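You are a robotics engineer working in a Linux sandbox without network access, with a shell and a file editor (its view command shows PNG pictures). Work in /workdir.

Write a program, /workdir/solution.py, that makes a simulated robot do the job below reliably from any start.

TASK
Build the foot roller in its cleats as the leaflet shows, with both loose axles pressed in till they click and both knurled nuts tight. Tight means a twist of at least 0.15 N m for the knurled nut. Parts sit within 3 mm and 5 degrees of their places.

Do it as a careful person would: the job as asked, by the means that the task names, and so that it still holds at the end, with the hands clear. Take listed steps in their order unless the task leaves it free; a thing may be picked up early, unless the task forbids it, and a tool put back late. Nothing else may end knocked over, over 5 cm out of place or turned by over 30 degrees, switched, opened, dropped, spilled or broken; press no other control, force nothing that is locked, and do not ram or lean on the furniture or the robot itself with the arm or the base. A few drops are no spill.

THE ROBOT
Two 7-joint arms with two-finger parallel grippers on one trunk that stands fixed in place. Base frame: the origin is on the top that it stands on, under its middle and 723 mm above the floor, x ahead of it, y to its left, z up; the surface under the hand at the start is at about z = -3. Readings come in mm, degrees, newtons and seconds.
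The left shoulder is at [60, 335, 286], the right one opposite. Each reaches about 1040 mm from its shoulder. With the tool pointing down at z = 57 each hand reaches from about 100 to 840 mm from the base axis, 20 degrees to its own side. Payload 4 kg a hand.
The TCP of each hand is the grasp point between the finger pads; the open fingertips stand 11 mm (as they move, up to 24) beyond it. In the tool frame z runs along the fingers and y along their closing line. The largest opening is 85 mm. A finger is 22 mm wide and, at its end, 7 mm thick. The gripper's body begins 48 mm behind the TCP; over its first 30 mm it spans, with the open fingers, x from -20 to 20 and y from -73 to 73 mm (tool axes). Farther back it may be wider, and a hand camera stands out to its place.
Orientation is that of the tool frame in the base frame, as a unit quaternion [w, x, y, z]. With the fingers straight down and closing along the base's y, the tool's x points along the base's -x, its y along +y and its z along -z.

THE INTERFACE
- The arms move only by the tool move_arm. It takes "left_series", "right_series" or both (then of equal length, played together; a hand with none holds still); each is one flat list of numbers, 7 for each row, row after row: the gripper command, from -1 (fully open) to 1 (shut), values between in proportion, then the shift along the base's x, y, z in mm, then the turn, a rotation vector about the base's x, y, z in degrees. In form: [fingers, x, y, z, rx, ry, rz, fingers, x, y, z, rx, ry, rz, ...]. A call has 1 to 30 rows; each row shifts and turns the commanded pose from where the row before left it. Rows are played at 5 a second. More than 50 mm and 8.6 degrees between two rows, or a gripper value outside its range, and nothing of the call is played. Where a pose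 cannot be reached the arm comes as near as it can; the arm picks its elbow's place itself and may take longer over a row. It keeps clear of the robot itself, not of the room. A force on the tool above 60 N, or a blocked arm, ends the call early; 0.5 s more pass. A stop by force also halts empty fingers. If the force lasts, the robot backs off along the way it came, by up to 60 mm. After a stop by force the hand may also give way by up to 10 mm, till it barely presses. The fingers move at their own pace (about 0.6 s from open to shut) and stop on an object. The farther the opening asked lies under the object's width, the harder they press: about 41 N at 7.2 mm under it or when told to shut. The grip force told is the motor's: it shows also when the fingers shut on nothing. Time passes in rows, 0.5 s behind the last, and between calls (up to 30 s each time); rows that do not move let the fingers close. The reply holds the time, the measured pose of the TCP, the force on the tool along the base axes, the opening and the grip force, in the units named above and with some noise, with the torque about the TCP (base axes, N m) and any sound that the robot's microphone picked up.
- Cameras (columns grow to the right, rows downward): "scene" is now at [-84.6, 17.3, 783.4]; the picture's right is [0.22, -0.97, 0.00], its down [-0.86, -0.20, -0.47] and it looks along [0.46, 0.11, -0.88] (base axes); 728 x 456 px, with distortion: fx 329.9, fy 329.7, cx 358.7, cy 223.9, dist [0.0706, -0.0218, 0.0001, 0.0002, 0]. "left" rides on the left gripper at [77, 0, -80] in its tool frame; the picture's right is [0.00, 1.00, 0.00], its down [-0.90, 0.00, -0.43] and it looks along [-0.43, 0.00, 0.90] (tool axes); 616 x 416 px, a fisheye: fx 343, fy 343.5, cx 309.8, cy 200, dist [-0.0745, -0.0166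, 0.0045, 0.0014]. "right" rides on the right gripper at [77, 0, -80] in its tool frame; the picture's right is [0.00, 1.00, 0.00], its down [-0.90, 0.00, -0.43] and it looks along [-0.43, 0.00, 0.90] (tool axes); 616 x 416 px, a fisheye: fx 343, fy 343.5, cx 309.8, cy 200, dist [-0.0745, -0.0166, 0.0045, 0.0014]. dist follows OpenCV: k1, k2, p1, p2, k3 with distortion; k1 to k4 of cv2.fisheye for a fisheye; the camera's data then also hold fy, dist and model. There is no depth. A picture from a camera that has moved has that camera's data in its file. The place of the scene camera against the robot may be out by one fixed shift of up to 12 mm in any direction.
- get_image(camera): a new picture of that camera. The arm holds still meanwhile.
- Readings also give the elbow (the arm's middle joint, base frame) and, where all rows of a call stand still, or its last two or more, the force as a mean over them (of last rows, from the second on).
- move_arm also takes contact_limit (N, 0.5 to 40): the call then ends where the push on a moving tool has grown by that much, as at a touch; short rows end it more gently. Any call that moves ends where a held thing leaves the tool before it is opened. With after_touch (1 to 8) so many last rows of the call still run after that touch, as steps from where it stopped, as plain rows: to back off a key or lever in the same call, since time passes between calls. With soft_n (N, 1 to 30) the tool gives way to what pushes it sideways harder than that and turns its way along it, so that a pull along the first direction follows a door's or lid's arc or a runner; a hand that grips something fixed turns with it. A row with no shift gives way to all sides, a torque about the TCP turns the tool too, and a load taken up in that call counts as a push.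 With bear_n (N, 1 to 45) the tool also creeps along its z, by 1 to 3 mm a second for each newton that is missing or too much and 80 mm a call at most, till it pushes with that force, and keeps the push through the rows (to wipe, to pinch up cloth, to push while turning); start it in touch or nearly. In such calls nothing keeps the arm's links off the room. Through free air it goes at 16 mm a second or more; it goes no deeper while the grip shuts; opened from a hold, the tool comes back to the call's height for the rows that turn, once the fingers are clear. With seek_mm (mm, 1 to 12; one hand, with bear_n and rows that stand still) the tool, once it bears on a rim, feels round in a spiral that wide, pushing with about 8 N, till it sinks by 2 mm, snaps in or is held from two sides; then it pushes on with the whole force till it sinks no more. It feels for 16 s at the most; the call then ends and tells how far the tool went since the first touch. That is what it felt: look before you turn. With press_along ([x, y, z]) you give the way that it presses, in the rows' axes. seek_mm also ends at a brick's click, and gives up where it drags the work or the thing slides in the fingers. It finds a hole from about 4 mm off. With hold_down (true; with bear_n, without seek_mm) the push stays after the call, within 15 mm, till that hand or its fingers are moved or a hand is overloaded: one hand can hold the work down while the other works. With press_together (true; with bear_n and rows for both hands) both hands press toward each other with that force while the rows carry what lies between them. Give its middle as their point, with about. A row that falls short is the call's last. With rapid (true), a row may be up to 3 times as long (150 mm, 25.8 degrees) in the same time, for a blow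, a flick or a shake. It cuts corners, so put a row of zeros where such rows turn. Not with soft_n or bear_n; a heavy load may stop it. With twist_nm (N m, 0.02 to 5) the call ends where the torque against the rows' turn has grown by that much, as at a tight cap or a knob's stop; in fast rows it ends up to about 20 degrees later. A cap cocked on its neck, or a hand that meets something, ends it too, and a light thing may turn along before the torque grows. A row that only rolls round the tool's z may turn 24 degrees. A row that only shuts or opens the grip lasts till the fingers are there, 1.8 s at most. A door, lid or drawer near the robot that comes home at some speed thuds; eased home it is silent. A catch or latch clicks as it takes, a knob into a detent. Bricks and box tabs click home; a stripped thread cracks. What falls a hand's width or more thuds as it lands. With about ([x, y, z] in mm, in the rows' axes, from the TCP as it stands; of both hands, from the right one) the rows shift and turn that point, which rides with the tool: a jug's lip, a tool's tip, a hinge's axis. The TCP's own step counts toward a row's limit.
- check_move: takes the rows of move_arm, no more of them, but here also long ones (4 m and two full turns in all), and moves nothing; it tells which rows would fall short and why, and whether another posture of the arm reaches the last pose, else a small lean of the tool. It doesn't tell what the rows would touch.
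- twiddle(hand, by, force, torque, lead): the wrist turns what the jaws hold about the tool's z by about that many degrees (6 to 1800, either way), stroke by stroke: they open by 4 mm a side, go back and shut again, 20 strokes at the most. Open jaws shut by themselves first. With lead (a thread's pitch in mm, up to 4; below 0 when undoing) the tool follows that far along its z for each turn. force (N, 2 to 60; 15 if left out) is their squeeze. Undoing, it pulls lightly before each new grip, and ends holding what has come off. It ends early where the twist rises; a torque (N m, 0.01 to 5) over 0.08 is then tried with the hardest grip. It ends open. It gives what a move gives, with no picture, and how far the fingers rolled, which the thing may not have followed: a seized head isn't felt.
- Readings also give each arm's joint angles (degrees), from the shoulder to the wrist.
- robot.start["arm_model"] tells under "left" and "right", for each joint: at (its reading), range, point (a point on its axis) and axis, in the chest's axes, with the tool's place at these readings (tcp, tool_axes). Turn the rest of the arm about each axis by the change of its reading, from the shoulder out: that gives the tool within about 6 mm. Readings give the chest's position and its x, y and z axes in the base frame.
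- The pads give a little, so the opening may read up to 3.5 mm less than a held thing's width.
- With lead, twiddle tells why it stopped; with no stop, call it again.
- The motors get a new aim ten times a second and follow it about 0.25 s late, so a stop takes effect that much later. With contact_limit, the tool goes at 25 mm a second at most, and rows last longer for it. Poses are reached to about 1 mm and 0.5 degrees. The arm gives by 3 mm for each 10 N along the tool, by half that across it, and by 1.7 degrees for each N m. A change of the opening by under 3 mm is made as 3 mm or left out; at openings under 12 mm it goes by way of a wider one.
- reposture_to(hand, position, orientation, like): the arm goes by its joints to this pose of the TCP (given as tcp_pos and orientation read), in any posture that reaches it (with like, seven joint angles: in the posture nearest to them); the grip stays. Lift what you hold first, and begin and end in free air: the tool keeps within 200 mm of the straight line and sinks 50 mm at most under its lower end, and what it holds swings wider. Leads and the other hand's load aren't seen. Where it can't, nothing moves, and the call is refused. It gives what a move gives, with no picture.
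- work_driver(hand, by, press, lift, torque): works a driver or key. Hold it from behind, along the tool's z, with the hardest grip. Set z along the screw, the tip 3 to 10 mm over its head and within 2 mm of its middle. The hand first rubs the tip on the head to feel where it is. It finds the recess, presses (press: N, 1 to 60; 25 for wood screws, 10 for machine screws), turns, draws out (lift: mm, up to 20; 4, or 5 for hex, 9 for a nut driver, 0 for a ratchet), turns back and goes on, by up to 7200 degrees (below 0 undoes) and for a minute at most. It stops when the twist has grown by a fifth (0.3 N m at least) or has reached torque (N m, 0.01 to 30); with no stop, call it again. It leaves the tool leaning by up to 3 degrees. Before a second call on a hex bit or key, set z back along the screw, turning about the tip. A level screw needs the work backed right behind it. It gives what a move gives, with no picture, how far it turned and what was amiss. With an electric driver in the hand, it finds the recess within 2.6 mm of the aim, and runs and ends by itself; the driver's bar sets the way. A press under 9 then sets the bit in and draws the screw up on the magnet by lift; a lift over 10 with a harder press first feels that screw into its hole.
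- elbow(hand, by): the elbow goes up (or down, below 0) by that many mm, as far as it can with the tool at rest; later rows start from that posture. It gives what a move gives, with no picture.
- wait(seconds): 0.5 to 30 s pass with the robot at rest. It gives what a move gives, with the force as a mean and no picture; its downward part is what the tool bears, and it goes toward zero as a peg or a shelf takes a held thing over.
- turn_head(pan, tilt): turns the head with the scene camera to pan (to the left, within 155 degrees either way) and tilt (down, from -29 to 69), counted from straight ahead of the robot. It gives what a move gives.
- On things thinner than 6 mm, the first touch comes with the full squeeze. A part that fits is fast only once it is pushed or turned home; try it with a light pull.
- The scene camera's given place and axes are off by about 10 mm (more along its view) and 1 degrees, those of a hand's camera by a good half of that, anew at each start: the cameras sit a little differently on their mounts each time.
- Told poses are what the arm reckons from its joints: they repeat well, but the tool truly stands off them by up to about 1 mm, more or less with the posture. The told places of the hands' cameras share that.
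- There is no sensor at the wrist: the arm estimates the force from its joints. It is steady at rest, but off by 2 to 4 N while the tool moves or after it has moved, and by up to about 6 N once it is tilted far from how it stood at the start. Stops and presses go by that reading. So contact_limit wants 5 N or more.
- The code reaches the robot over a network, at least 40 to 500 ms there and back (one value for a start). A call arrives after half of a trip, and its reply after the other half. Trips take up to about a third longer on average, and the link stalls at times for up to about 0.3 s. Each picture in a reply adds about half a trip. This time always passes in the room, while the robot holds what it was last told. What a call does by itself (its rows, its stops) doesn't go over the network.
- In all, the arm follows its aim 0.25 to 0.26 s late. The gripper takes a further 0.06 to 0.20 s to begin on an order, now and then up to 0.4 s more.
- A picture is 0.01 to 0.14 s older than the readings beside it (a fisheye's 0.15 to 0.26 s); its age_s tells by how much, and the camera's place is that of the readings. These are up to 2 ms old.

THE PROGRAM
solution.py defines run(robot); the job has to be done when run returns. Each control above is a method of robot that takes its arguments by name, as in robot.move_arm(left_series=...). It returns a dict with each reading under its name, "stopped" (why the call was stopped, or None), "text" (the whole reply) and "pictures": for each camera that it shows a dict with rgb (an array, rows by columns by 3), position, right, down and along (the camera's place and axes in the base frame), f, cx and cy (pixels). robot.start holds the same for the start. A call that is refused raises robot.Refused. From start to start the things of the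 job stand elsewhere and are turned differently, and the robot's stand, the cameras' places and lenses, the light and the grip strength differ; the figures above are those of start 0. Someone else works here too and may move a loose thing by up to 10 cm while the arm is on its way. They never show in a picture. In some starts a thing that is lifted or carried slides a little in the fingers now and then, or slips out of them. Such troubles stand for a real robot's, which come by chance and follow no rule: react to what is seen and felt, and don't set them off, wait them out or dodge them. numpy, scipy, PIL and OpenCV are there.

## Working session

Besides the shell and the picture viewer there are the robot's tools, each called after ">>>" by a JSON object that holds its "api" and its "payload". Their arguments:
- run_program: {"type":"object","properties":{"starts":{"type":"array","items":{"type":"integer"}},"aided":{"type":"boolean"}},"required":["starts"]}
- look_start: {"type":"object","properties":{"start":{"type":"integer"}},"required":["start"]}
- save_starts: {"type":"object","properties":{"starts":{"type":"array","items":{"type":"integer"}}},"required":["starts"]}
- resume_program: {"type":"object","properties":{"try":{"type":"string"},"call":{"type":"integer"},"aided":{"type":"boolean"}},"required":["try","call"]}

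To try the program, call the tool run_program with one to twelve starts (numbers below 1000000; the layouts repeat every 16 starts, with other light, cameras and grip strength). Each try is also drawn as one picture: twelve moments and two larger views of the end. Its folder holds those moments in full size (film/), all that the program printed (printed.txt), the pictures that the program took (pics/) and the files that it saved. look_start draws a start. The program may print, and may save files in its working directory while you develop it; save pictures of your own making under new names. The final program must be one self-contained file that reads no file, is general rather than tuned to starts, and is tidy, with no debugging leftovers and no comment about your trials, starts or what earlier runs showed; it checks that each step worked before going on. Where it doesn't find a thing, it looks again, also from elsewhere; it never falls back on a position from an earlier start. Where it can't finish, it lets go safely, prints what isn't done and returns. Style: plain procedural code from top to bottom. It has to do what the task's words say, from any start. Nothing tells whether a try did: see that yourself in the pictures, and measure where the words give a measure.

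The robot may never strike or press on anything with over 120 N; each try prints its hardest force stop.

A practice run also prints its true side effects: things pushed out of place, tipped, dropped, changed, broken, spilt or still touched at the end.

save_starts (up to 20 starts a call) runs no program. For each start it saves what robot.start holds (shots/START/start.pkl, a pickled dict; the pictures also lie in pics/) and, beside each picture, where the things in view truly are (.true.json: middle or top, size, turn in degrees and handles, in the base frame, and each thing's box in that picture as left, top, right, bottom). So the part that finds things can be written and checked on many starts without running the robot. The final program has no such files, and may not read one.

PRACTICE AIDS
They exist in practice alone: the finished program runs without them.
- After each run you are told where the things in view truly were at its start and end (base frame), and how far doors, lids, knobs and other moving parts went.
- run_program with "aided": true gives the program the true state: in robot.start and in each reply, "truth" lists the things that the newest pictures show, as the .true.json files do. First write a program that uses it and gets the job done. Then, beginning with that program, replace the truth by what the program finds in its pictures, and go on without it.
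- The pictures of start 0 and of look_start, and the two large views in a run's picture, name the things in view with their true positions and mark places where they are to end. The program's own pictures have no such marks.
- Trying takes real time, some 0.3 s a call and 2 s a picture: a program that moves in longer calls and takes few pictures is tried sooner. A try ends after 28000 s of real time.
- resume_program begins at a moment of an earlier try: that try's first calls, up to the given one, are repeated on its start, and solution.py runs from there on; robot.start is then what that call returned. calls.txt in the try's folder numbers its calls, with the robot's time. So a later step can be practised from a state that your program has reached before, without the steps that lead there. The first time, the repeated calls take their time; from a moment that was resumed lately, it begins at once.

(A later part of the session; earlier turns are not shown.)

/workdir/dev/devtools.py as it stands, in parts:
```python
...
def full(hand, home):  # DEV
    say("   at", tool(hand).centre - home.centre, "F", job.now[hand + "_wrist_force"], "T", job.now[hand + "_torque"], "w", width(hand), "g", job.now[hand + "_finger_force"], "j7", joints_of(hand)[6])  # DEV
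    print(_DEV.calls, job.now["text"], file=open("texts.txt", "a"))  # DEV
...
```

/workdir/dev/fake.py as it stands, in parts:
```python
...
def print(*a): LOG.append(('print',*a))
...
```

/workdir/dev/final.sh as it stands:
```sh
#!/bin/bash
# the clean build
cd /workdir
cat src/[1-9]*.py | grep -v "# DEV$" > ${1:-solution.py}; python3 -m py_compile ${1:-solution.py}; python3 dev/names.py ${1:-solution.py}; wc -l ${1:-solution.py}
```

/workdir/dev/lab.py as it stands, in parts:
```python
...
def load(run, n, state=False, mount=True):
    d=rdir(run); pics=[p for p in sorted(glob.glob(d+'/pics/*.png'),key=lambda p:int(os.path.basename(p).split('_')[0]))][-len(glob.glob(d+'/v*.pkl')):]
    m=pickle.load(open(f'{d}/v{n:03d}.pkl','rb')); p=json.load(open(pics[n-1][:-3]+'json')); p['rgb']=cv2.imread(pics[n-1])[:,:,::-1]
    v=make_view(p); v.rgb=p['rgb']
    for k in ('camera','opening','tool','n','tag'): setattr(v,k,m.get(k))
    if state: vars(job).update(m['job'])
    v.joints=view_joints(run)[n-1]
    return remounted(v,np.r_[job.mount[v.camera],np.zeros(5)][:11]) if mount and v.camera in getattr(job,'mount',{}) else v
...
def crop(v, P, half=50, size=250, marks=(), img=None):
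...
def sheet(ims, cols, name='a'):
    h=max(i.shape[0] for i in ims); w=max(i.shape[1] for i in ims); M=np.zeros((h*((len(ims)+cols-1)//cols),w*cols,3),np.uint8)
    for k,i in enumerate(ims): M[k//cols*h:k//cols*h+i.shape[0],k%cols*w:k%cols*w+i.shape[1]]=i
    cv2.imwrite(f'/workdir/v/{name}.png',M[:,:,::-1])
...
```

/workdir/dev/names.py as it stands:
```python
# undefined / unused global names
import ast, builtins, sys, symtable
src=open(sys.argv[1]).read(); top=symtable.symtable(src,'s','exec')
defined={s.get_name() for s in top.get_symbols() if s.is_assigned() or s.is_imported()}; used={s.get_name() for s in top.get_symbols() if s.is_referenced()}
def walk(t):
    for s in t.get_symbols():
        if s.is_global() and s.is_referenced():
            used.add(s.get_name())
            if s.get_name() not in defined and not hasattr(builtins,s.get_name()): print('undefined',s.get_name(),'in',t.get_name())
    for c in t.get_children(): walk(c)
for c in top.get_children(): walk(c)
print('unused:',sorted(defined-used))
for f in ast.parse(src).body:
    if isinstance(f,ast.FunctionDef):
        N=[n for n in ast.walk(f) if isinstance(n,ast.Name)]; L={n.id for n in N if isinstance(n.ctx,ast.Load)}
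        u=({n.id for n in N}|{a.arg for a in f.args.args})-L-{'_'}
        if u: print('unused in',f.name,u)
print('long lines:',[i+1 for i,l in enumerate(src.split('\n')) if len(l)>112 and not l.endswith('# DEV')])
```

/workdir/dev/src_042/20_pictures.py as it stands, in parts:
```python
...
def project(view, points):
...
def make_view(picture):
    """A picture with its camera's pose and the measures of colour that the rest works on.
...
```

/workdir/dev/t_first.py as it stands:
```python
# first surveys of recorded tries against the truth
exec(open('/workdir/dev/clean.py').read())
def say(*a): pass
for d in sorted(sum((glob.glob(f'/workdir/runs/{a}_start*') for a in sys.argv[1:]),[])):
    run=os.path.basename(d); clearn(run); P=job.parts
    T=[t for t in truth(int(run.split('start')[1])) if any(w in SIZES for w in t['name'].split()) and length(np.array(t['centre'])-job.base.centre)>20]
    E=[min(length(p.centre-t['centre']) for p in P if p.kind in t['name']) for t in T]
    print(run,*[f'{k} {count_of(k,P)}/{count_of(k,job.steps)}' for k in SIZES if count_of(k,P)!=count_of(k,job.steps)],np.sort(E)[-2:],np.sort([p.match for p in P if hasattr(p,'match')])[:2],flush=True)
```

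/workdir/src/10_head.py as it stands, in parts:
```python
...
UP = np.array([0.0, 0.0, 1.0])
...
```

View /workdir/runs/048_start93/film.png

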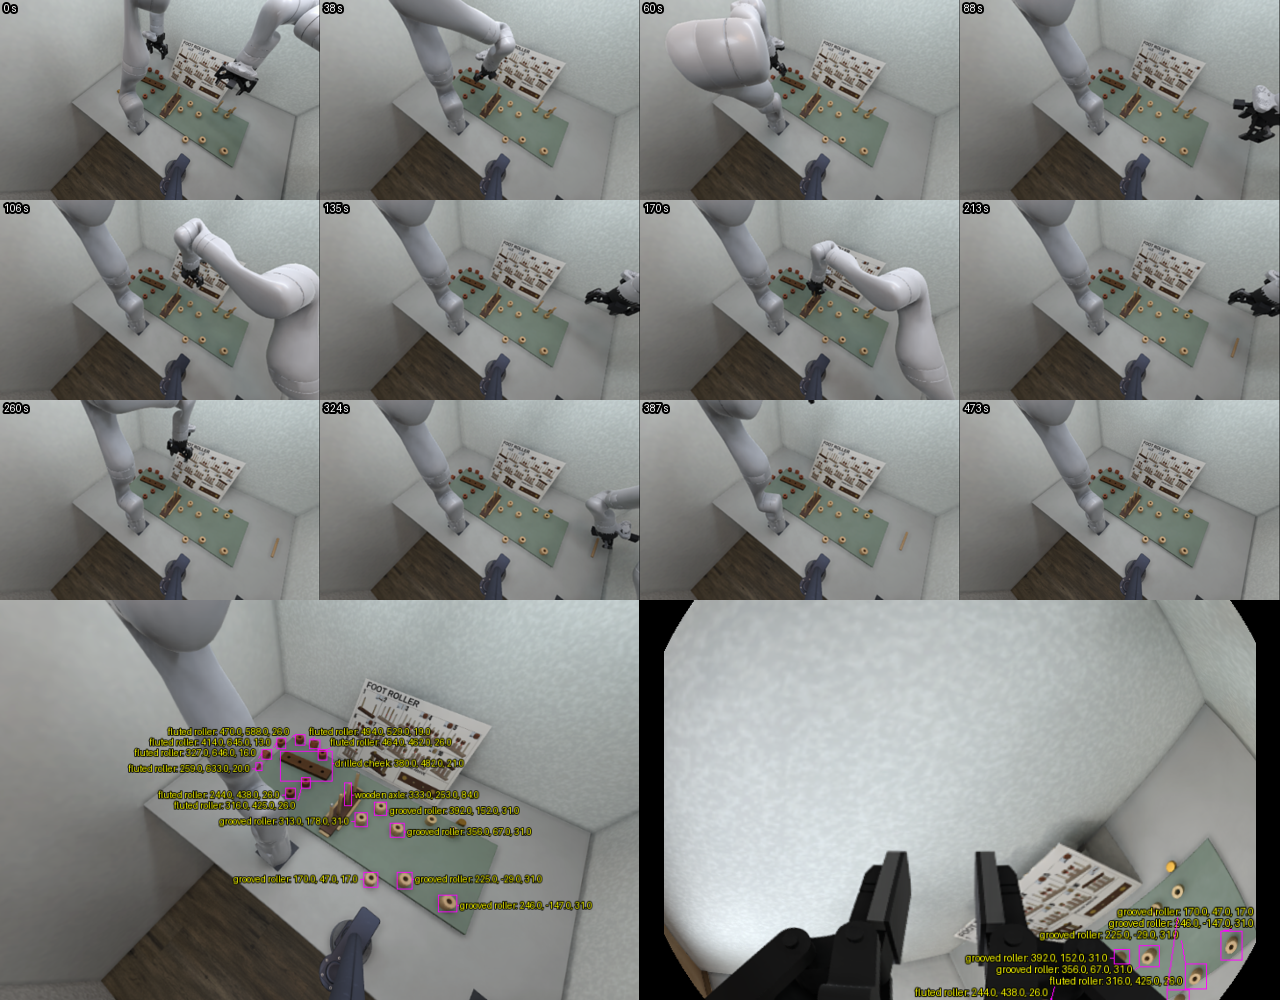

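```bash
cd /workdir; echo '{}' > dev/conf.json; dev/final.sh; grep -n "DEV\|say(" solution.py | head; awk 'length>118' solution.py | wc -l; cp solution.py dev/final_049.py; cp -r src dev/src_049; timeout 500 python3 dev/t_first.py 044 | tail -13 | cut -c1-150
```

```text
unused: ['run']
long lines: []
2075 solution.py
0
044_start83 [0.91 0.95] [0.58 0.62]
044_start84 [1.35 1.62] [0.62 0.66]
044_start85 [1.42 2.18] [0.61 0.64]
044_start86 [1.19 1.33] [0.53 0.6 ]
044_start87 [0.89 0.91] [0.6  0.62]
044_start88 [1.29 1.33] [0.62 0.67]
044_start89 [1.02 1.67] [0.59 0.62]
044_start90 [1.16 1.16] [0.55 0.6 ]
044_start91 [1.48 1.85] [0.63 0.64]
044_start92 [1.01 1.02] [0.58 0.6 ]
044_start93 [0.91 1.04] [0.57 0.61]
044_start94 [1.16 1.19] [0.61 0.7 ]
```

>>> {"api": "run_program", "payload": {"starts": [95,96,97,98,99,100,101,102,103,104,105,106]}}

```text
start 95: the program ran to its end; ended at 1117 s after 634 calls; force stops 0; side effects: none; picture: runs/049_start95/film.png
truly, at the start (base frame, mm): fluted roller middle [364.0, 564.0, 4.0], turned -10.0 degrees; fluted roller middle [530.0, 520.0, 4.0], turned 7.0 degrees; fluted roller middle [534.0, 307.0, 17.0], turned 82.0 degrees; fluted roller middle [614.0, 467.0, 10.0], turned 60.0 degrees; fluted roller middle [421.0, 408.0, 17.0], turned -102.0 degrees; fluted roller middle [423.0, 362.0, 17.0], turned 170.0 degrees; fluted roller middle [603.0, 409.0, 4.0], turned -161.0 degrees; fluted roller middle [527.0, 379.0, 17.0], turned 119.0 degrees; grooved roller middle [213.0, -98.0, 21.0], turned -42.0 degrees; grooved roller middle [201.0, 3.0, 21.0], turned -20.0 degrees; grooved roller middle [202.0, -237.0, 21.0], turned 36.0 degrees; grooved roller middle [345.0, 15.0, 21.0], turned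 -52.0 degrees; grooved roller middle [349.0, -255.0, 21.0], turned 84.0 degrees; grooved roller middle [252.0, -271.0, 21.0], turned -89.0 degrees; drilled cheek middle [373.0, 264.0, 12.0], turned -12.0 degrees; wooden axle middle [431.0, -109.0, 69.0], turned -102.0 degrees
truly, at the end (base frame, mm): fluted roller middle [330.0, 172.0, 83.0], turned 82.0 degrees; fluted roller middle [330.0, 172.0, 32.0], turned 83.0 degrees; fluted roller middle [378.0, 162.0, 57.0], turned -100.0 degrees; fluted roller middle [377.0, 162.0, 32.0], turned 164.0 degrees; fluted roller middle [378.0, 162.0, 83.0], turned -157.0 degrees; fluted roller middle [329.0, 172.0, 57.0], turned 112.0 degrees; grooved roller middle [425.0, 152.0, 70.0], turned -45.0 degrees; grooved roller middle [282.0, 183.0, 36.0], turned -11.0 degrees; grooved roller middle [425.0, 152.0, 36.0], turned -45.0 degrees; grooved roller middle [281.0, 182.0, 70.0], turned 83.0 degrees; grooved roller middle [282.0, 182.0, 104.0], turned -90.0 degrees; drilled cheek middle [354.0, 167.0, 128.0], turned -12.0 degrees; knurled nut middle [425.0, 151.0, 146.0], turned 12.0 degrees; knurled nut middle [281.0, 182.0, 146.0], turned 138.0 degrees
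Mishap: the fingers did not get the fluted
The foot roller is built.

start 96: the program ran to its end; ended at 1282 s after 603 calls; force stops 0; side effects: none; picture: runs/049_start96/film.png
truly, at the start (base frame, mm): fluted roller middle [307.0, 573.0, 9.0], turned -11.0 degrees; fluted roller middle [299.0, 437.0, 23.0], turned -97.0 degrees; fluted roller middle [362.0, 350.0, 23.0], turned 83.0 degrees; fluted roller middle [245.0, 569.0, 16.0], turned -179.0 degrees; fluted roller middle [386.0, 491.0, 23.0], turned -152.0 degrees; fluted roller middle [509.0, 508.0, 23.0], turned -157.0 degrees; fluted roller middle [558.0, 344.0, 13.0], turned -94.0 degrees; fluted roller middle [472.0, 367.0, 23.0], turned 41.0 degrees; grooved roller middle [183.0, 53.0, 27.0], turned 60.0 degrees; grooved roller middle [280.0, -31.0, 27.0], turned 73.0 degrees; grooved roller middle [198.0, -120.0, 27.0], turned -109.0 degrees; grooved roller middle [256.0, 99.0, 27.0], turned 16.0 degrees; grooved roller middle [192.0, -316.0, 13.0], turned -14.0 degrees; grooved roller middle [354.0, -308.0, 20.0], turned -143.0 degrees; drilled cheek middle [334.0, 279.0, 18.0], turned -7.0 degrees; wooden axle middle [426.0, -94.0, 76.0], turned -97.0 degrees
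truly, at the end (base frame, mm): fluted roller middle [346.0, 176.0, 64.0], turned -97.0 degrees; fluted roller middle [346.0, 175.0, 38.0], turned 83.0 degrees; fluted roller middle [297.0, 182.0, 64.0], turned -151.0 degrees; fluted roller middle [298.0, 182.0, 38.0], turned 37.0 degrees; grooved roller middle [248.0, 188.0, 42.0], turned 63.0 degrees; grooved roller middle [396.0, 169.0, 77.0], turned 71.0 degrees; grooved roller middle [248.0, 188.0, 77.0], turned -111.0 degrees; grooved roller middle [396.0, 170.0, 42.0], turned 18.0 degrees; drilled cheek middle [322.0, 179.0, 136.0], turned -7.0 degrees; knurled nut middle [396.0, 169.0, 154.0], turned -46.0 degrees; knurled nut middle [248.0, 188.0, 154.0], turned 10.0 degrees
The foot roller is built.

start 97: the program ran to its end; ended at 1476 s after 809 calls; force stops 0; side effects: none; picture: runs/049_start97/film.png
truly, at the start (base frame, mm): fluted roller middle [314.0, 356.0, 26.0], turned -112.0 degrees; fluted roller middle [164.0, 489.0, 16.0], turned 175.0 degrees; fluted roller middle [383.0, 449.0, 26.0], turned -102.0 degrees; fluted roller middle [315.0, 430.0, 26.0], turned 38.0 degrees; fluted roller middle [444.0, 350.0, 26.0], turned -139.0 degrees; fluted roller middle [319.0, 292.0, 26.0], turned 87.0 degrees; fluted roller middle [432.0, 272.0, 26.0], turned 52.0 degrees; fluted roller middle [372.0, 378.0, 26.0], turned -100.0 degrees; grooved roller middle [265.0, -213.0, 31.0], turned -170.0 degrees; grooved roller middle [197.0, -53.0, 31.0], turned -39.0 degrees; grooved roller middle [169.0, -297.0, 31.0], turned 12.0 degrees; grooved roller middle [226.0, -446.0, 16.0], turned -176.0 degrees; grooved roller middle [384.0, -387.0, 31.0], turned 97.0 degrees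; grooved roller middle [294.0, -321.0, 31.0], turned 37.0 degrees; drilled cheek middle [273.0, 176.0, 21.0], turned -1.0 degrees; wooden axle middle [409.0, -200.0, 81.0], turned -91.0 degrees
truly, at the end (base frame, mm): fluted roller middle [299.0, 70.0, 123.0], turned -111.0 degrees; fluted roller middle [247.0, 71.0, 123.0], turned -30.0 degrees; fluted roller middle [247.0, 71.0, 96.0], turned -102.0 degrees; fluted roller middle [299.0, 70.0, 96.0], turned 35.0 degrees; fluted roller middle [246.0, 71.0, 69.0], turned -143.0 degrees; fluted roller middle [298.0, 71.0, 42.0], turned 84.0 degrees; fluted roller middle [246.0, 72.0, 42.0], turned 51.0 degrees; fluted roller middle [298.0, 71.0, 69.0], turned -104.0 degrees; grooved roller middle [194.0, 72.0, 47.0], turned -177.0 degrees; grooved roller middle [350.0, 70.0, 47.0], turned -30.0 degrees; grooved roller middle [350.0, 69.0, 118.0], turned -48.0 degrees; grooved roller middle [194.0, 72.0, 118.0], turned -105.0 degrees; grooved roller middle [194.0, 72.0, 83.0], turned 111.0 degrees; grooved roller middle [350.0, 70.0, 83.0], turned 35.0 degrees; drilled cheek middle [273.0, 71.0, 144.0], turned -1.0 degrees; wooden axle middle [298.0, 71.0, 86.0], turned -72.0 degrees
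Mishap: the fingers did not get the cheek
Mishap: the right arm was stopped (stopped (right hand): the held thing left the tool; the commanded pose is now the measured one)
Mishap: the left arm was stopped (stopped (left hand): the held thing left the tool; the commanded pose is now the measured one)
The foot roller is built.

start 98: the program ran to its end; ended at 1554 s after 740 calls; force stops 0; side effects: none; picture: runs/049_start98/film.png
truly, at the start (base frame, mm): fluted roller middle [314.0, 451.0, 19.0], turned 123.0 degrees; fluted roller middle [389.0, 380.0, 19.0], turned 131.0 degrees; fluted roller middle [253.0, 5.0, 19.0], turned 120.0 degrees; fluted roller middle [515.0, 364.0, 19.0], turned -12.0 degrees; fluted roller middle [479.0, 457.0, 9.0], turned 177.0 degrees; fluted roller middle [504.0, 225.0, 19.0], turned -93.0 degrees; fluted roller middle [439.0, 231.0, 19.0], turned 94.0 degrees; fluted roller middle [345.0, -26.0, 19.0], turned 1.0 degrees; grooved roller middle [145.0, -257.0, 24.0], turned -151.0 degrees; grooved roller middle [133.0, -21.0, 9.0], turned 93.0 degrees; grooved roller middle [169.0, -109.0, 24.0], turned 67.0 degrees; grooved roller middle [307.0, -333.0, 24.0], turned 99.0 degrees; grooved roller middle [304.0, -217.0, 24.0], turned 9.0 degrees; grooved roller middle [286.0, -397.0, 24.0], turned -159.0 degrees; drilled cheek middle [338.0, 174.0, 14.0], turned -9.0 degrees; wooden axle middle [415.0, -217.0, 74.0], turned -99.0 degrees
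truly, at the end (base frame, mm): fluted roller middle [346.0, 66.0, 35.0], turned 168.0 degrees; fluted roller middle [294.0, 75.0, 62.0], turned -82.0 degrees; fluted roller middle [294.0, 75.0, 35.0], turned 1.0 degrees; grooved roller middle [396.0, 57.0, 111.0], turned -154.0 degrees; grooved roller middle [243.0, 84.0, 75.0], turned -75.0 degrees; grooved roller middle [397.0, 57.0, 40.0], turned 57.0 degrees; grooved roller middle [396.0, 58.0, 75.0], turned 96.0 degrees; grooved roller middle [244.0, 84.0, 40.0], turned 15.0 degrees; grooved roller middle [244.0, 83.0, 111.0], turned -129.0 degrees; drilled cheek middle [320.0, 70.0, 137.0], turned -9.0 degrees; knurled nut middle [396.0, 57.0, 156.0], turned -62.0 degrees; knurled nut middle [243.0, 84.0, 156.0], turned -39.0 degrees
Mishap: the right arm was stopped (stopped (right hand): the held thing left the tool; the commanded pose is now the measured one)
The foot roller is built.

start 99: the program ran to its end; ended at 1121 s after 527 calls; force stops 0; side effects: none; picture: runs/049_start99/film.png
truly, at the start (base frame, mm): fluted roller middle [253.0, 487.0, 4.0], turned 30.0 degrees; fluted roller middle [280.0, 350.0, 17.0], turned -94.0 degrees; fluted roller middle [407.0, 200.0, 17.0], turned -157.0 degrees; fluted roller middle [482.0, 468.0, 4.0], turned -104.0 degrees; fluted roller middle [350.0, 368.0, 17.0], turned 52.0 degrees; fluted roller middle [401.0, 284.0, 17.0], turned -71.0 degrees; fluted roller middle [402.0, 444.0, 17.0], turned -122.0 degrees; fluted roller middle [484.0, 277.0, 17.0], turned 90.0 degrees; grooved roller middle [208.0, -259.0, 21.0], turned 79.0 degrees; grooved roller middle [192.0, -77.0, 21.0], turned -51.0 degrees; grooved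 roller middle [133.0, -220.0, 7.0], turned 119.0 degrees; grooved roller middle [315.0, -179.0, 21.0], turned 4.0 degrees; grooved roller middle [190.0, 9.0, 21.0], turned 128.0 degrees; grooved roller middle [289.0, -346.0, 21.0], turned 143.0 degrees; drilled cheek middle [360.0, -13.0, 12.0], turned -28.0 degrees; wooden axle middle [429.0, -170.0, 69.0], turned -94.0 degrees
truly, at the end (base frame, mm): fluted roller middle [289.0, 97.0, 57.0], turned -94.0 degrees; fluted roller middle [338.0, 94.0, 32.0], turned -152.0 degrees; fluted roller middle [339.0, 93.0, 109.0], turned -13.0 degrees; fluted roller middle [338.0, 93.0, 83.0], turned 52.0 degrees; fluted roller middle [289.0, 97.0, 32.0], turned -77.0 degrees; fluted roller middle [289.0, 97.0, 83.0], turned -107.0 degrees; fluted roller middle [338.0, 93.0, 57.0], turned 92.0 degrees; grooved roller middle [240.0, 101.0, 70.0], turned 77.0 degrees; grooved roller middle [240.0, 101.0, 36.0], turned -49.0 degrees; grooved roller middle [240.0, 101.0, 104.0], turned -6.0 degrees; grooved roller middle [387.0, 90.0, 70.0], turned 1.0 degrees; grooved roller middle [387.0, 90.0, 36.0], turned 131.0 degrees; grooved roller middle [388.0, 90.0, 104.0], turned 143.0 degrees; drilled cheek middle [314.0, 95.0, 129.0], turned -4.0 degrees; wooden axle middle [339.0, 93.0, 73.0], turned -64.0 degrees; wooden axle middle [289.0, 97.0, 73.0], turned -94.0 degrees
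Mishap: the left arm was stopped (stopped (left hand): the held thing left the tool; the commanded pose is now the measured one)
The foot roller is built.

start 100: the program ran to its end; ended at 1214 s after 592 calls; force stops 0; side effects: none; picture: runs/049_start100/film.png
truly, at the start (base frame, mm): fluted roller middle [381.0, 512.0, 3.0], turned 99.0 degrees; fluted roller middle [295.0, 384.0, 17.0], turned -98.0 degrees; fluted roller middle [219.0, 60.0, 17.0], turned 43.0 degrees; fluted roller middle [438.0, 435.0, 17.0], turned 102.0 degrees; fluted roller middle [481.0, 307.0, 17.0], turned -69.0 degrees; fluted roller middle [404.0, 308.0, 17.0], turned 53.0 degrees; fluted roller middle [469.0, 376.0, 17.0], turned 84.0 degrees; fluted roller middle [558.0, 425.0, 7.0], turned -104.0 degrees; grooved roller middle [216.0, -92.0, 21.0], turned 132.0 degrees; grooved roller middle [220.0, -295.0, 21.0], turned -17.0 degrees; grooved roller middle [142.0, -244.0, 21.0], turned -137.0 degrees; grooved roller middle [310.0, -14.0, 21.0], turned 51.0 degrees; grooved roller middle [428.0, -356.0, 8.0], turned -126.0 degrees; grooved roller middle [280.0, -339.0, 13.0], turned -80.0 degrees; drilled cheek middle [324.0, 229.0, 11.0], turned -8.0 degrees; wooden axle middle [404.0, -137.0, 68.0], turned -98.0 degrees
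truly, at the end (base frame, mm): fluted roller middle [287.0, 135.0, 82.0], turned 101.0 degrees; fluted roller middle [334.0, 127.0, 107.0], turned -95.0 degrees; fluted roller middle [335.0, 128.0, 31.0], turned 65.0 degrees; fluted roller middle [334.0, 127.0, 82.0], turned 103.0 degrees; fluted roller middle [335.0, 128.0, 57.0], turned -68.0 degrees; fluted roller middle [286.0, 135.0, 31.0], turned 58.0 degrees; fluted roller middle [287.0, 135.0, 57.0], turned 86.0 degrees; fluted roller middle [287.0, 135.0, 107.0], turned 23.0 degrees; grooved roller middle [239.0, 143.0, 36.0], turned 145.0 degrees; grooved roller middle [382.0, 120.0, 69.0], turned -16.0 degrees; grooved roller middle [383.0, 120.0, 103.0], turned -167.0 degrees; grooved roller middle [382.0, 120.0, 36.0], turned 53.0 degrees; grooved roller middle [238.0, 143.0, 69.0], turned -104.0 degrees; grooved roller middle [238.0, 143.0, 103.0], turned -120.0 degrees; drilled cheek middle [310.0, 132.0, 127.0], turned -8.0 degrees; knurled nut middle [383.0, 120.0, 145.0], turned 45.0 degrees
Mishap: the fluted is not where it was
The foot roller is built.

start 101: the program ran to its end; ended at 1406 s after 705 calls; force stops 0; side effects: none; picture: runs/049_start101/film.png
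truly, at the start (base frame, mm): fluted roller middle [358.0, 400.0, 24.0], turned 83.0 degrees; fluted roller middle [185.0, 553.0, 11.0], turned -15.0 degrees; fluted roller middle [396.0, 118.0, 24.0], turned -81.0 degrees; fluted roller middle [322.0, 554.0, 11.0], turned 130.0 degrees; fluted roller middle [481.0, 378.0, 24.0], turned -158.0 degrees; fluted roller middle [476.0, 479.0, 24.0], turned -137.0 degrees; fluted roller middle [461.0, 577.0, 11.0], turned -49.0 degrees; fluted roller middle [401.0, 520.0, 24.0], turned -21.0 degrees; grooved roller middle [349.0, 54.0, 28.0], turned 115.0 degrees; grooved roller middle [198.0, -23.0, 14.0], turned 88.0 degrees; grooved roller middle [188.0, 15.0, 15.0], turned -34.0 degrees; grooved roller middle [404.0, -97.0, 28.0], turned -168.0 degrees; grooved roller middle [456.0, -285.0, 15.0], turned 127.0 degrees; grooved roller middle [333.0, -284.0, 21.0], turned -47.0 degrees; drilled cheek middle [327.0, 277.0, 19.0], turned 3.0 degrees; wooden axle middle [474.0, -63.0, 75.0], turned -87.0 degrees
truly, at the end (base frame, mm): fluted roller middle [307.0, 178.0, 38.0], turned 74.0 degrees; fluted roller middle [307.0, 179.0, 113.0], turned -43.0 degrees; fluted roller middle [355.0, 180.0, 38.0], turned -26.0 degrees; fluted roller middle [307.0, 178.0, 88.0], turned -140.0 degrees; fluted roller middle [356.0, 180.0, 63.0], turned -155.0 degrees; fluted roller middle [307.0, 178.0, 63.0], turned -144.0 degrees; fluted roller middle [355.0, 180.0, 113.0], turned -4.0 degrees; fluted roller middle [355.0, 180.0, 88.0], turned -22.0 degrees; grooved roller middle [404.0, 183.0, 43.0], turned 103.0 degrees; grooved roller middle [404.0, 182.0, 109.0], turned -36.0 degrees; grooved roller middle [259.0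, 176.0, 43.0], turned 29.0 degrees; grooved roller middle [404.0, 182.0, 76.0], turned -173.0 degrees; grooved roller middle [259.0, 176.0, 76.0], turned -139.0 degrees; grooved roller middle [260.0, 177.0, 109.0], turned 128.0 degrees; drilled cheek middle [331.0, 179.0, 133.0], turned 3.0 degrees; wooden axle middle [307.0, 179.0, 79.0], turned -48.0 degrees
Mishap: the grooved is not where it was
Mishap: the left hand was stopped (stopped in row 4 (left hand): the held thing left the tool; the commanded pose is now the measured one)
Mishap: the right arm was stopped (stopped (right hand): the held thing left the tool; the commanded pose is now the measured one)
The foot roller is built.

start 102: the program ran to its end; ended at 1056 s after 567 calls; force stops 0; side effects: none; picture: runs/049_start102/film.png
truly, at the start (base frame, mm): fluted roller middle [330.0, 572.0, 11.0], turned -119.0 degrees; fluted roller middle [469.0, 386.0, 24.0], turned 100.0 degrees; fluted roller middle [428.0, 452.0, 24.0], turned 53.0 degrees; fluted roller middle [416.0, 270.0, 24.0], turned -132.0 degrees; fluted roller middle [504.0, 555.0, 11.0], turned 126.0 degrees; fluted roller middle [337.0, 260.0, 24.0], turned -38.0 degrees; fluted roller middle [558.0, 510.0, 24.0], turned -136.0 degrees; fluted roller middle [517.0, 457.0, 24.0], turned -9.0 degrees; grooved roller middle [324.0, 26.0, 28.0], turned 159.0 degrees; grooved roller middle [231.0, -101.0, 28.0], turned 12.0 degrees; grooved roller middle [240.0, 12.0, 28.0], turned 104.0 degrees; grooved roller middle [380.0, -34.0, 28.0], turned -124.0 degrees; grooved roller middle [221.0, -280.0, 15.0], turned 160.0 degrees; grooved roller middle [388.0, -232.0, 28.0], turned 57.0 degrees; drilled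 cheek middle [306.0, 115.0, 19.0], turned 170.0 degrees; wooden axle middle [455.0, -80.0, 75.0], turned -99.0 degrees
truly, at the end (base frame, mm): fluted roller middle [388.0, 183.0, 114.0], turned -45.0 degrees; fluted roller middle [387.0, 183.0, 64.0], turned 95.0 degrees; fluted roller middle [339.0, 191.0, 64.0], turned 56.0 degrees; fluted roller middle [386.0, 183.0, 39.0], turned -135.0 degrees; fluted roller middle [339.0, 191.0, 114.0], turned -172.0 degrees; fluted roller middle [339.0, 191.0, 39.0], turned -38.0 degrees; fluted roller middle [339.0, 191.0, 89.0], turned -136.0 degrees; fluted roller middle [387.0, 183.0, 89.0], turned -2.0 degrees; grooved roller middle [434.0, 175.0, 43.0], turned 160.0 degrees; grooved roller middle [292.0, 199.0, 76.0], turned 12.0 degrees; grooved roller middle [292.0, 199.0, 43.0], turned 97.0 degrees; grooved roller middle [435.0, 175.0, 76.0], turned -122.0 degrees; grooved roller middle [292.0, 199.0, 110.0], turned -51.0 degrees; grooved roller middle [434.0, 175.0, 110.0], turned 56.0 degrees; drilled cheek middle [363.0, 187.0, 134.0], turned 171.0 degrees; wooden axle middle [339.0, 191.0, 79.0], turned -99.0 degrees
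Mishap: the fingers did not get the fluted
The foot roller is built.

start 103: the program ran to its end; ended at 1382 s after 595 calls; force stops 0; side effects: none; picture: runs/049_start103/film.png
truly, at the start (base frame, mm): fluted roller middle [176.0, 476.0, 14.0], turned -179.0 degrees; fluted roller middle [327.0, 454.0, 10.0], turned 35.0 degrees; fluted roller middle [453.0, 362.0, 24.0], turned -88.0 degrees; fluted roller middle [318.0, 390.0, 24.0], turned -94.0 degrees; fluted roller middle [445.0, 234.0, 24.0], turned 35.0 degrees; fluted roller middle [337.0, 231.0, 24.0], turned 131.0 degrees; fluted roller middle [390.0, 402.0, 24.0], turned -24.0 degrees; fluted roller middle [444.0, 294.0, 24.0], turned -3.0 degrees; grooved roller middle [108.0, -193.0, 15.0], turned 108.0 degrees; grooved roller middle [175.0, -43.0, 28.0], turned 136.0 degrees; grooved roller middle [177.0, -223.0, 28.0], turned -59.0 degrees; grooved roller middle [235.0, -2.0, 28.0], turned -173.0 degrees; grooved roller middle [309.0, -307.0, 28.0], turned -171.0 degrees; grooved roller middle [256.0, -428.0, 14.0], turned 179.0 degrees; drilled cheek middle [285.0, 171.0, 19.0], turned -4.0 degrees; wooden axle middle [395.0, -195.0, 76.0], turned -94.0 degrees
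truly, at the end (base frame, mm): fluted roller middle [252.0, 73.0, 116.0], turned 98.0 degrees; fluted roller middle [302.0, 69.0, 90.0], turned -89.0 degrees; fluted roller middle [253.0, 72.0, 65.0], turned -95.0 degrees; fluted roller middle [253.0, 73.0, 39.0], turned 30.0 degrees; fluted roller middle [303.0, 69.0, 39.0], turned 176.0 degrees; fluted roller middle [253.0, 72.0, 90.0], turned -25.0 degrees; fluted roller middle [303.0, 69.0, 65.0], turned -6.0 degrees; grooved roller middle [204.0, 76.0, 78.0], turned 104.0 degrees; grooved roller middle [204.0, 76.0, 43.0], turned 141.0 degrees; grooved roller middle [352.0, 66.0, 78.0], turned -62.0 degrees; grooved roller middle [352.0, 65.0, 43.0], turned -113.0 degrees; grooved roller middle [204.0, 76.0, 112.0], turned -40.0 degrees; drilled cheek middle [277.0, 71.0, 137.0], turned -4.0 degrees; wooden axle middle [303.0, 69.0, 80.0], turned -109.0 degrees; wooden axle middle [253.0, 73.0, 80.0], turned -94.0 degrees; knurled nut middle [352.0, 66.0, 155.0], turned 172.0 degrees
Mishap: the fingers did not get the fluted
Mishap: the left arm was stopped (stopped (left hand): the held thing left the tool; the commanded pose is now the measured one)
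The foot roller is built.

start 104: the program ran to its end; ended at 1025 s after 473 calls; force stops 0; side effects: none; picture: runs/049_start104/film.png
truly, at the start (base frame, mm): fluted roller middle [367.0, 299.0, 17.0], turned 130.0 degrees; fluted roller middle [241.0, 249.0, 17.0], turned -81.0 degrees; fluted roller middle [407.0, -60.0, 17.0], turned -25.0 degrees; fluted roller middle [342.0, 362.0, 17.0], turned -55.0 degrees; fluted roller middle [242.0, 388.0, 3.0], turned -65.0 degrees; fluted roller middle [451.0, 263.0, 17.0], turned -174.0 degrees; fluted roller middle [482.0, 326.0, 3.0], turned 101.0 degrees; fluted roller middle [452.0, 208.0, 17.0], turned 34.0 degrees; grooved roller middle [231.0, -106.0, 21.0], turned 175.0 degrees; grooved roller middle [276.0, -181.0, 21.0], turned 58.0 degrees; grooved roller middle [290.0, -306.0, 21.0], turned -166.0 degrees; grooved roller middle [394.0, -240.0, 21.0], turned -6.0 degrees; grooved roller middle [355.0, -479.0, 7.0], turned -161.0 degrees; grooved roller middle [461.0, -398.0, 21.0], turned -73.0 degrees; drilled cheek middle [316.0, 108.0, 11.0], turned 9.0 degrees; wooden axle middle [501.0, -220.0, 68.0], turned -81.0 degrees
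truly, at the end (base frame, mm): fluted roller middle [355.0, 14.0, 82.0], turned 129.0 degrees; fluted roller middle [356.0, 14.0, 57.0], turned -83.0 degrees; fluted roller middle [355.0, 14.0, 31.0], turned -58.0 degrees; fluted roller middle [355.0, 14.0, 107.0], turned -56.0 degrees; fluted roller middle [307.0, 7.0, 107.0], turned -67.0 degrees; fluted roller middle [307.0, 6.0, 57.0], turned -172.0 degrees; fluted roller middle [307.0, 7.0, 82.0], turned 100.0 degrees; fluted roller middle [307.0, 6.0, 31.0], turned 8.0 degrees; grooved roller middle [403.0, 21.0, 36.0], turned 176.0 degrees; grooved roller middle [258.0, 0.0, 36.0], turned 57.0 degrees; grooved roller middle [258.0, 0.0, 69.0], turned -169.0 degrees; grooved roller middle [403.0, 21.0, 69.0], turned -5.0 degrees; grooved roller middle [258.0, 0.0, 103.0], turned 33.0 degrees; grooved roller middle [404.0, 22.0, 103.0], turned -73.0 degrees; drilled cheek middle [331.0, 11.0, 128.0], turned 8.0 degrees; wooden axle middle [355.0, 14.0, 72.0], turned -51.0 degrees
The foot roller is built.

start 105: the program ran to its end; ended at 1741 s after 793 calls; force stops 0; side effects: none; picture: runs/049_start105/film.png
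truly, at the start (base frame, mm): fluted roller middle [365.0, 433.0, 19.0], turned -102.0 degrees; fluted roller middle [450.0, 164.0, 19.0], turned -176.0 degrees; fluted roller middle [416.0, 228.0, 19.0], turned 162.0 degrees; fluted roller middle [460.0, 412.0, 19.0], turned 82.0 degrees; fluted roller middle [333.0, 165.0, 19.0], turned 168.0 degrees; fluted roller middle [488.0, 262.0, 19.0], turned 158.0 degrees; fluted roller middle [586.0, 320.0, 19.0], turned 162.0 degrees; fluted roller middle [577.0, 468.0, 9.0], turned 156.0 degrees; grooved roller middle [203.0, -157.0, 23.0], turned -106.0 degrees; grooved roller middle [197.0, -236.0, 23.0], turned -11.0 degrees; grooved roller middle [131.0, -118.0, 9.0], turned -116.0 degrees; grooved roller middle [378.0, -422.0, 9.0], turned -6.0 degrees; grooved roller middle [284.0, -285.0, 23.0], turned -148.0 degrees; grooved roller middle [218.0, -378.0, 9.0], turned -9.0 degrees; drilled cheek middle [369.0, -53.0, 13.0], turned 177.0 degrees; wooden axle middle [424.0, -187.0, 73.0], turned -102.0 degrees
truly, at the end (base frame, mm): fluted roller middle [322.0, 106.0, 34.0], turned -165.0 degrees; fluted roller middle [372.0, 95.0, 34.0], turned -81.0 degrees; fluted roller middle [372.0, 95.0, 61.0], turned 165.0 degrees; fluted roller middle [323.0, 106.0, 61.0], turned 168.0 degrees; grooved roller middle [421.0, 84.0, 39.0], turned -112.0 degrees; grooved roller middle [272.0, 117.0, 39.0], turned -17.0 degrees; grooved roller middle [273.0, 117.0, 74.0], turned 120.0 degrees; grooved roller middle [421.0, 84.0, 74.0], turned -155.0 degrees; drilled cheek middle [347.0, 101.0, 135.0], turned 167.0 degrees; knurled nut middle [421.0, 84.0, 153.0], turned -130.0 degrees; knurled nut middle [273.0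, 118.0, 153.0], turned -166.0 degrees
Mishap: the left arm was stopped (stopped (left hand): the held thing left the tool; the commanded pose is now the measured one)
Mishap: the left arm was stopped (stopped (left hand): the held thing left the tool; the commanded pose is now the measured one)
Mishap: the right arm was stopped (stopped (right hand): the held thing left the tool; the commanded pose is now the measured one)
The foot roller is built.

start 106: the program ran to its end; ended at 1357 s after 621 calls; force stops 0; side effects: none; picture: runs/049_start106/film.png
truly, at the start (base frame, mm): fluted roller middle [379.0, 473.0, 14.0], turned 157.0 degrees; fluted roller middle [440.0, 380.0, 24.0], turned -173.0 degrees; fluted roller middle [214.0, 128.0, 17.0], turned -126.0 degrees; fluted roller middle [486.0, 432.0, 10.0], turned -136.0 degrees; fluted roller middle [537.0, 233.0, 24.0], turned 12.0 degrees; fluted roller middle [303.0, -3.0, 24.0], turned 53.0 degrees; fluted roller middle [595.0, 329.0, 24.0], turned 179.0 degrees; fluted roller middle [461.0, 231.0, 24.0], turned -124.0 degrees; grooved roller middle [139.0, -84.0, 14.0], turned 79.0 degrees; grooved roller middle [215.0, -11.0, 28.0], turned -31.0 degrees; grooved roller middle [178.0, -224.0, 28.0], turned -134.0 degrees; grooved roller middle [312.0, -250.0, 28.0], turned 124.0 degrees; grooved roller middle [351.0, -400.0, 28.0], turned -73.0 degrees; grooved roller middle [291.0, -315.0, 28.0], turned -94.0 degrees; drilled cheek middle [370.0, 163.0, 18.0], turned -13.0 degrees; wooden axle middle [422.0, -226.0, 78.0], turned -103.0 degrees
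truly, at the end (base frame, mm): fluted roller middle [323.0, 69.0, 118.0], turned -26.0 degrees; fluted roller middle [322.0, 69.0, 66.0], turned -173.0 degrees; fluted roller middle [372.0, 57.0, 118.0], turned -130.0 degrees; fluted roller middle [322.0, 68.0, 92.0], turned -47.0 degrees; fluted roller middle [372.0, 58.0, 66.0], turned 16.0 degrees; fluted roller middle [372.0, 57.0, 39.0], turned 88.0 degrees; fluted roller middle [372.0, 57.0, 92.0], turned 179.0 degrees; fluted roller middle [322.0, 68.0, 39.0], turned -115.0 degrees; grooved roller middle [273.0, 81.0, 114.0], turned -140.0 degrees; grooved roller middle [421.0, 46.0, 44.0], turned -31.0 degrees; grooved roller middle [422.0, 46.0, 79.0], turned -131.0 degrees; grooved roller middle [273.0, 81.0, 44.0], turned 132.0 degrees; grooved roller middle [421.0, 45.0, 114.0], turned -74.0 degrees; grooved roller middle [272.0, 81.0, 79.0], turned -90.0 degrees; drilled cheek middle [346.0, 63.0, 139.0], turned -13.0 degrees; wooden axle middle [322.0, 69.0, 82.0], turned -104.0 degrees
Mishap: the fluted is not where it was
The foot roller is built.
```

```bash
cd /workdir; ls runs/049_start97 runs/049_start97/film; cat dev/clean.py | head -40; cat dev/nuts.py | head -20; head -c 600 runs/049_start97/printed.txt
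```

```text
runs/049_start97:
calls.txt
film
film.png
pics
printed.txt
solution.py

runs/049_start97/film:
00_0s.png
01_50s.png
02_92s.png
03_158s.png
04_221s.png
05_347s.png
06_485s.png
07_709s.png
08_828s.png
09_1027s.png
10_1203s.png
11_1476s.png
# offline access to tries of the clean build (no logs)
exec(open('/workdir/dev/lab.py').read())
import re
def cpics(run): return [(int(os.path.basename(p).split('_')[0]),p) for p in sorted(glob.glob(rdir(run)+'/pics/*.png'),key=lambda p:int(os.path.basename(p).split('_')[0])) if 'scene' not in p and '/000_' not in p]
def cload(run,n,mount=True,opening=85):
    f=dict(cpics(run))[n]; p=json.load(open(f[:-3]+'json')); p['rgb']=cv2.imread(f)[:,:,::-1]; v=make_view(p); v.rgb=p['rgb']; v.n=n
    v.camera='left' if 'left' in os.path.basename(f) else 'right'
    S=pickle.load(open(f"/workdir/shots/{run.split('start')[1]}/start.pkl",'rb')); keep=getattr(job,'now',None); job.now=S; t0=tool(v.camera); job.now=keep or S
    c0=make_view(S['pictures'][v.camera]); R=t0.axes.T@c0.axes; d=to_frame(t0,c0.centre)
    ax=v.axes@R.T; v.tool=Record(centre=v.centre-ax@d,axes=ax); v.opening=opening
    v.joints=posture(v.camera,v.tool)
    if v.joints is None: v.joints=np.array([0,20,0,90,0,70,0.])
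    return remounted(v,job.mount[v.camera]) if mount and v.camera in job.mount else v
def clearn(run):
    global view_of_cleats, views_of_half
    vars(job).clear(); job.now=pickle.load(open(f"/workdir/shots/{run.split('start')[1]}/start.pkl",'rb'))
    job.aim={h:tool(h) for h in SIDE}; job.opening=dict.fromkeys(SIDE,85); job.held,job.parked=dict.fromkeys(SIDE),dict.fromkeys(SIDE,False)
    job.mount,job.top,job.parts,job.sockets,job.faults={}, {}, [], [], []; job.steps,job.heard,job.red_limit=leaflet_steps(),"",0.04; job.failed=[]
    q=[n for n,_ in cpics(run)]
    view_of_cleats=lambda *a: cload(run,q.pop(0))
    views_of_half=lambda *a: [cload(run,q.pop(0)) for _ in range(6)]
    learn_workplace(); return q
import glob,re,sys
for d in sorted(glob.glob('runs/'+sys.argv[1]+'*')):
    L=open(d+'/log.txt').read().split('\n'); out=None; p=False
    for i,l in enumerate(L):
        if 'STEP 17' in l or 'STEP 18' in l: p=True; print(); print(d[5:],l.split()[4],end=': ')
        if not p: continue
        if 'hover' in l: print(l.split()[4][0].upper(),end=' ')
        if ' held ' in l: print('g'+l.split()[-1].split('.')[0],end=' ')
        if ' at [' in l and 'stroke' not in L[i-1]: print('h'+re.search(r'at \[(.*?)\]',l)[1].split()[2],end=' ')
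        if 'stroke' in l:
            a=float(l.split('stroke')[1].split()[0]); print('.' if a==288 else f'({a:.0f}@{l.split("stroke")[1].split()[1]})',end='')
        if 'twist' in l and 'twist' not in L[i+1]: n=0; 
        if 'borne' in l:
            k=1
            while 'twist' in L[i-k]: k+=1
            print(f'[n{k-1} b{l.split()[-1]}]',end='')
        if 'TROUBLE' in l: print(' T:'+l.split('TROUBLE')[1][:22],end=' ')
        if 'does not take' in l: p=False
Mishap: the fingers did not get the cheek
Mishap: the right arm was stopped (stopped (right hand): the held thing left the tool; the commanded pose is now the measured one)
Mishap: the left arm was stopped (stopped (left hand): the held thing left the tool; the commanded pose is now the measured one)
The foot roller is built.
```

>>> {"api": "save_starts", "payload": {"starts": [95,96,97,98,99,100,101,102,103,104,105,106]}}

```text
shots/95: start.pkl, pics/000_scene.true.json, pics/000_right.true.json, pics/000_left.true.json
shots/96: start.pkl, pics/000_scene.true.json, pics/000_right.true.json, pics/000_left.true.json
shots/97: start.pkl, pics/000_scene.true.json, pics/000_right.true.json, pics/000_left.true.json
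shots/98: start.pkl, pics/000_scene.true.json, pics/000_right.true.json, pics/000_left.true.json
shots/99: start.pkl, pics/000_scene.true.json, pics/000_right.true.json, pics/000_left.true.json
shots/100: start.pkl, pics/000_scene.true.json, pics/000_right.true.json, pics/000_left.true.json
shots/101: start.pkl, pics/000_scene.true.json, pics/000_right.true.json, pics/000_left.true.json
shots/102: start.pkl, pics/000_scene.true.json, pics/000_right.true.json, pics/000_left.true.json
shots/103: start.pkl, pics/000_scene.true.json, pics/000_right.true.json, pics/000_left.true.json
shots/104: start.pkl, pics/000_scene.true.json, pics/000_right.true.json, pics/000_left.true.json
shots/105: start.pkl, pics/000_scene.true.json, pics/000_right.true.json, pics/000_left.true.json
shots/106: start.pkl, pics/000_scene.true.json, pics/000_right.true.json, pics/000_left.true.json
```

```bash
cd /workdir; cat > /tmp/a.py <<'E'
exec(open('/workdir/dev/lab.py').read())
C={95:(354,167,128),96:(322,179,136),97:(273,71,144),98:(320,70,137),99:(314,95,129),100:(310,132,127),101:(331,179,133),102:(363,187,134),103:(277,71,137),104:(331,11,128),105:(347,101,135),106:(346,63,139)}
ims=[];full=[]
for s,c in C.items():
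    v=make_view(pickle.load(open(f'/workdir/shots/{s}/start.pkl','rb'))['pictures']['scene']); v.n=s
    im=cv2.imread(sorted(glob.glob(f'/workdir/runs/049_start{s}/film/*'))[-1])[:,:,::-1]
    k=im.shape[1]/728; p=project(v,np.array(c,float)-40*UP)*k
    ims.append(crop(v,p,75*k,330,img=im)); full.append(cv2.resize(np.ascontiguousarray(im),(480,300),interpolation=cv2.INTER_AREA))
print(im.shape); sheet(ims,4); sheet(full,3,'b')
E
python3 /tmp/a.py
```

```text
(400, 640, 3)
```

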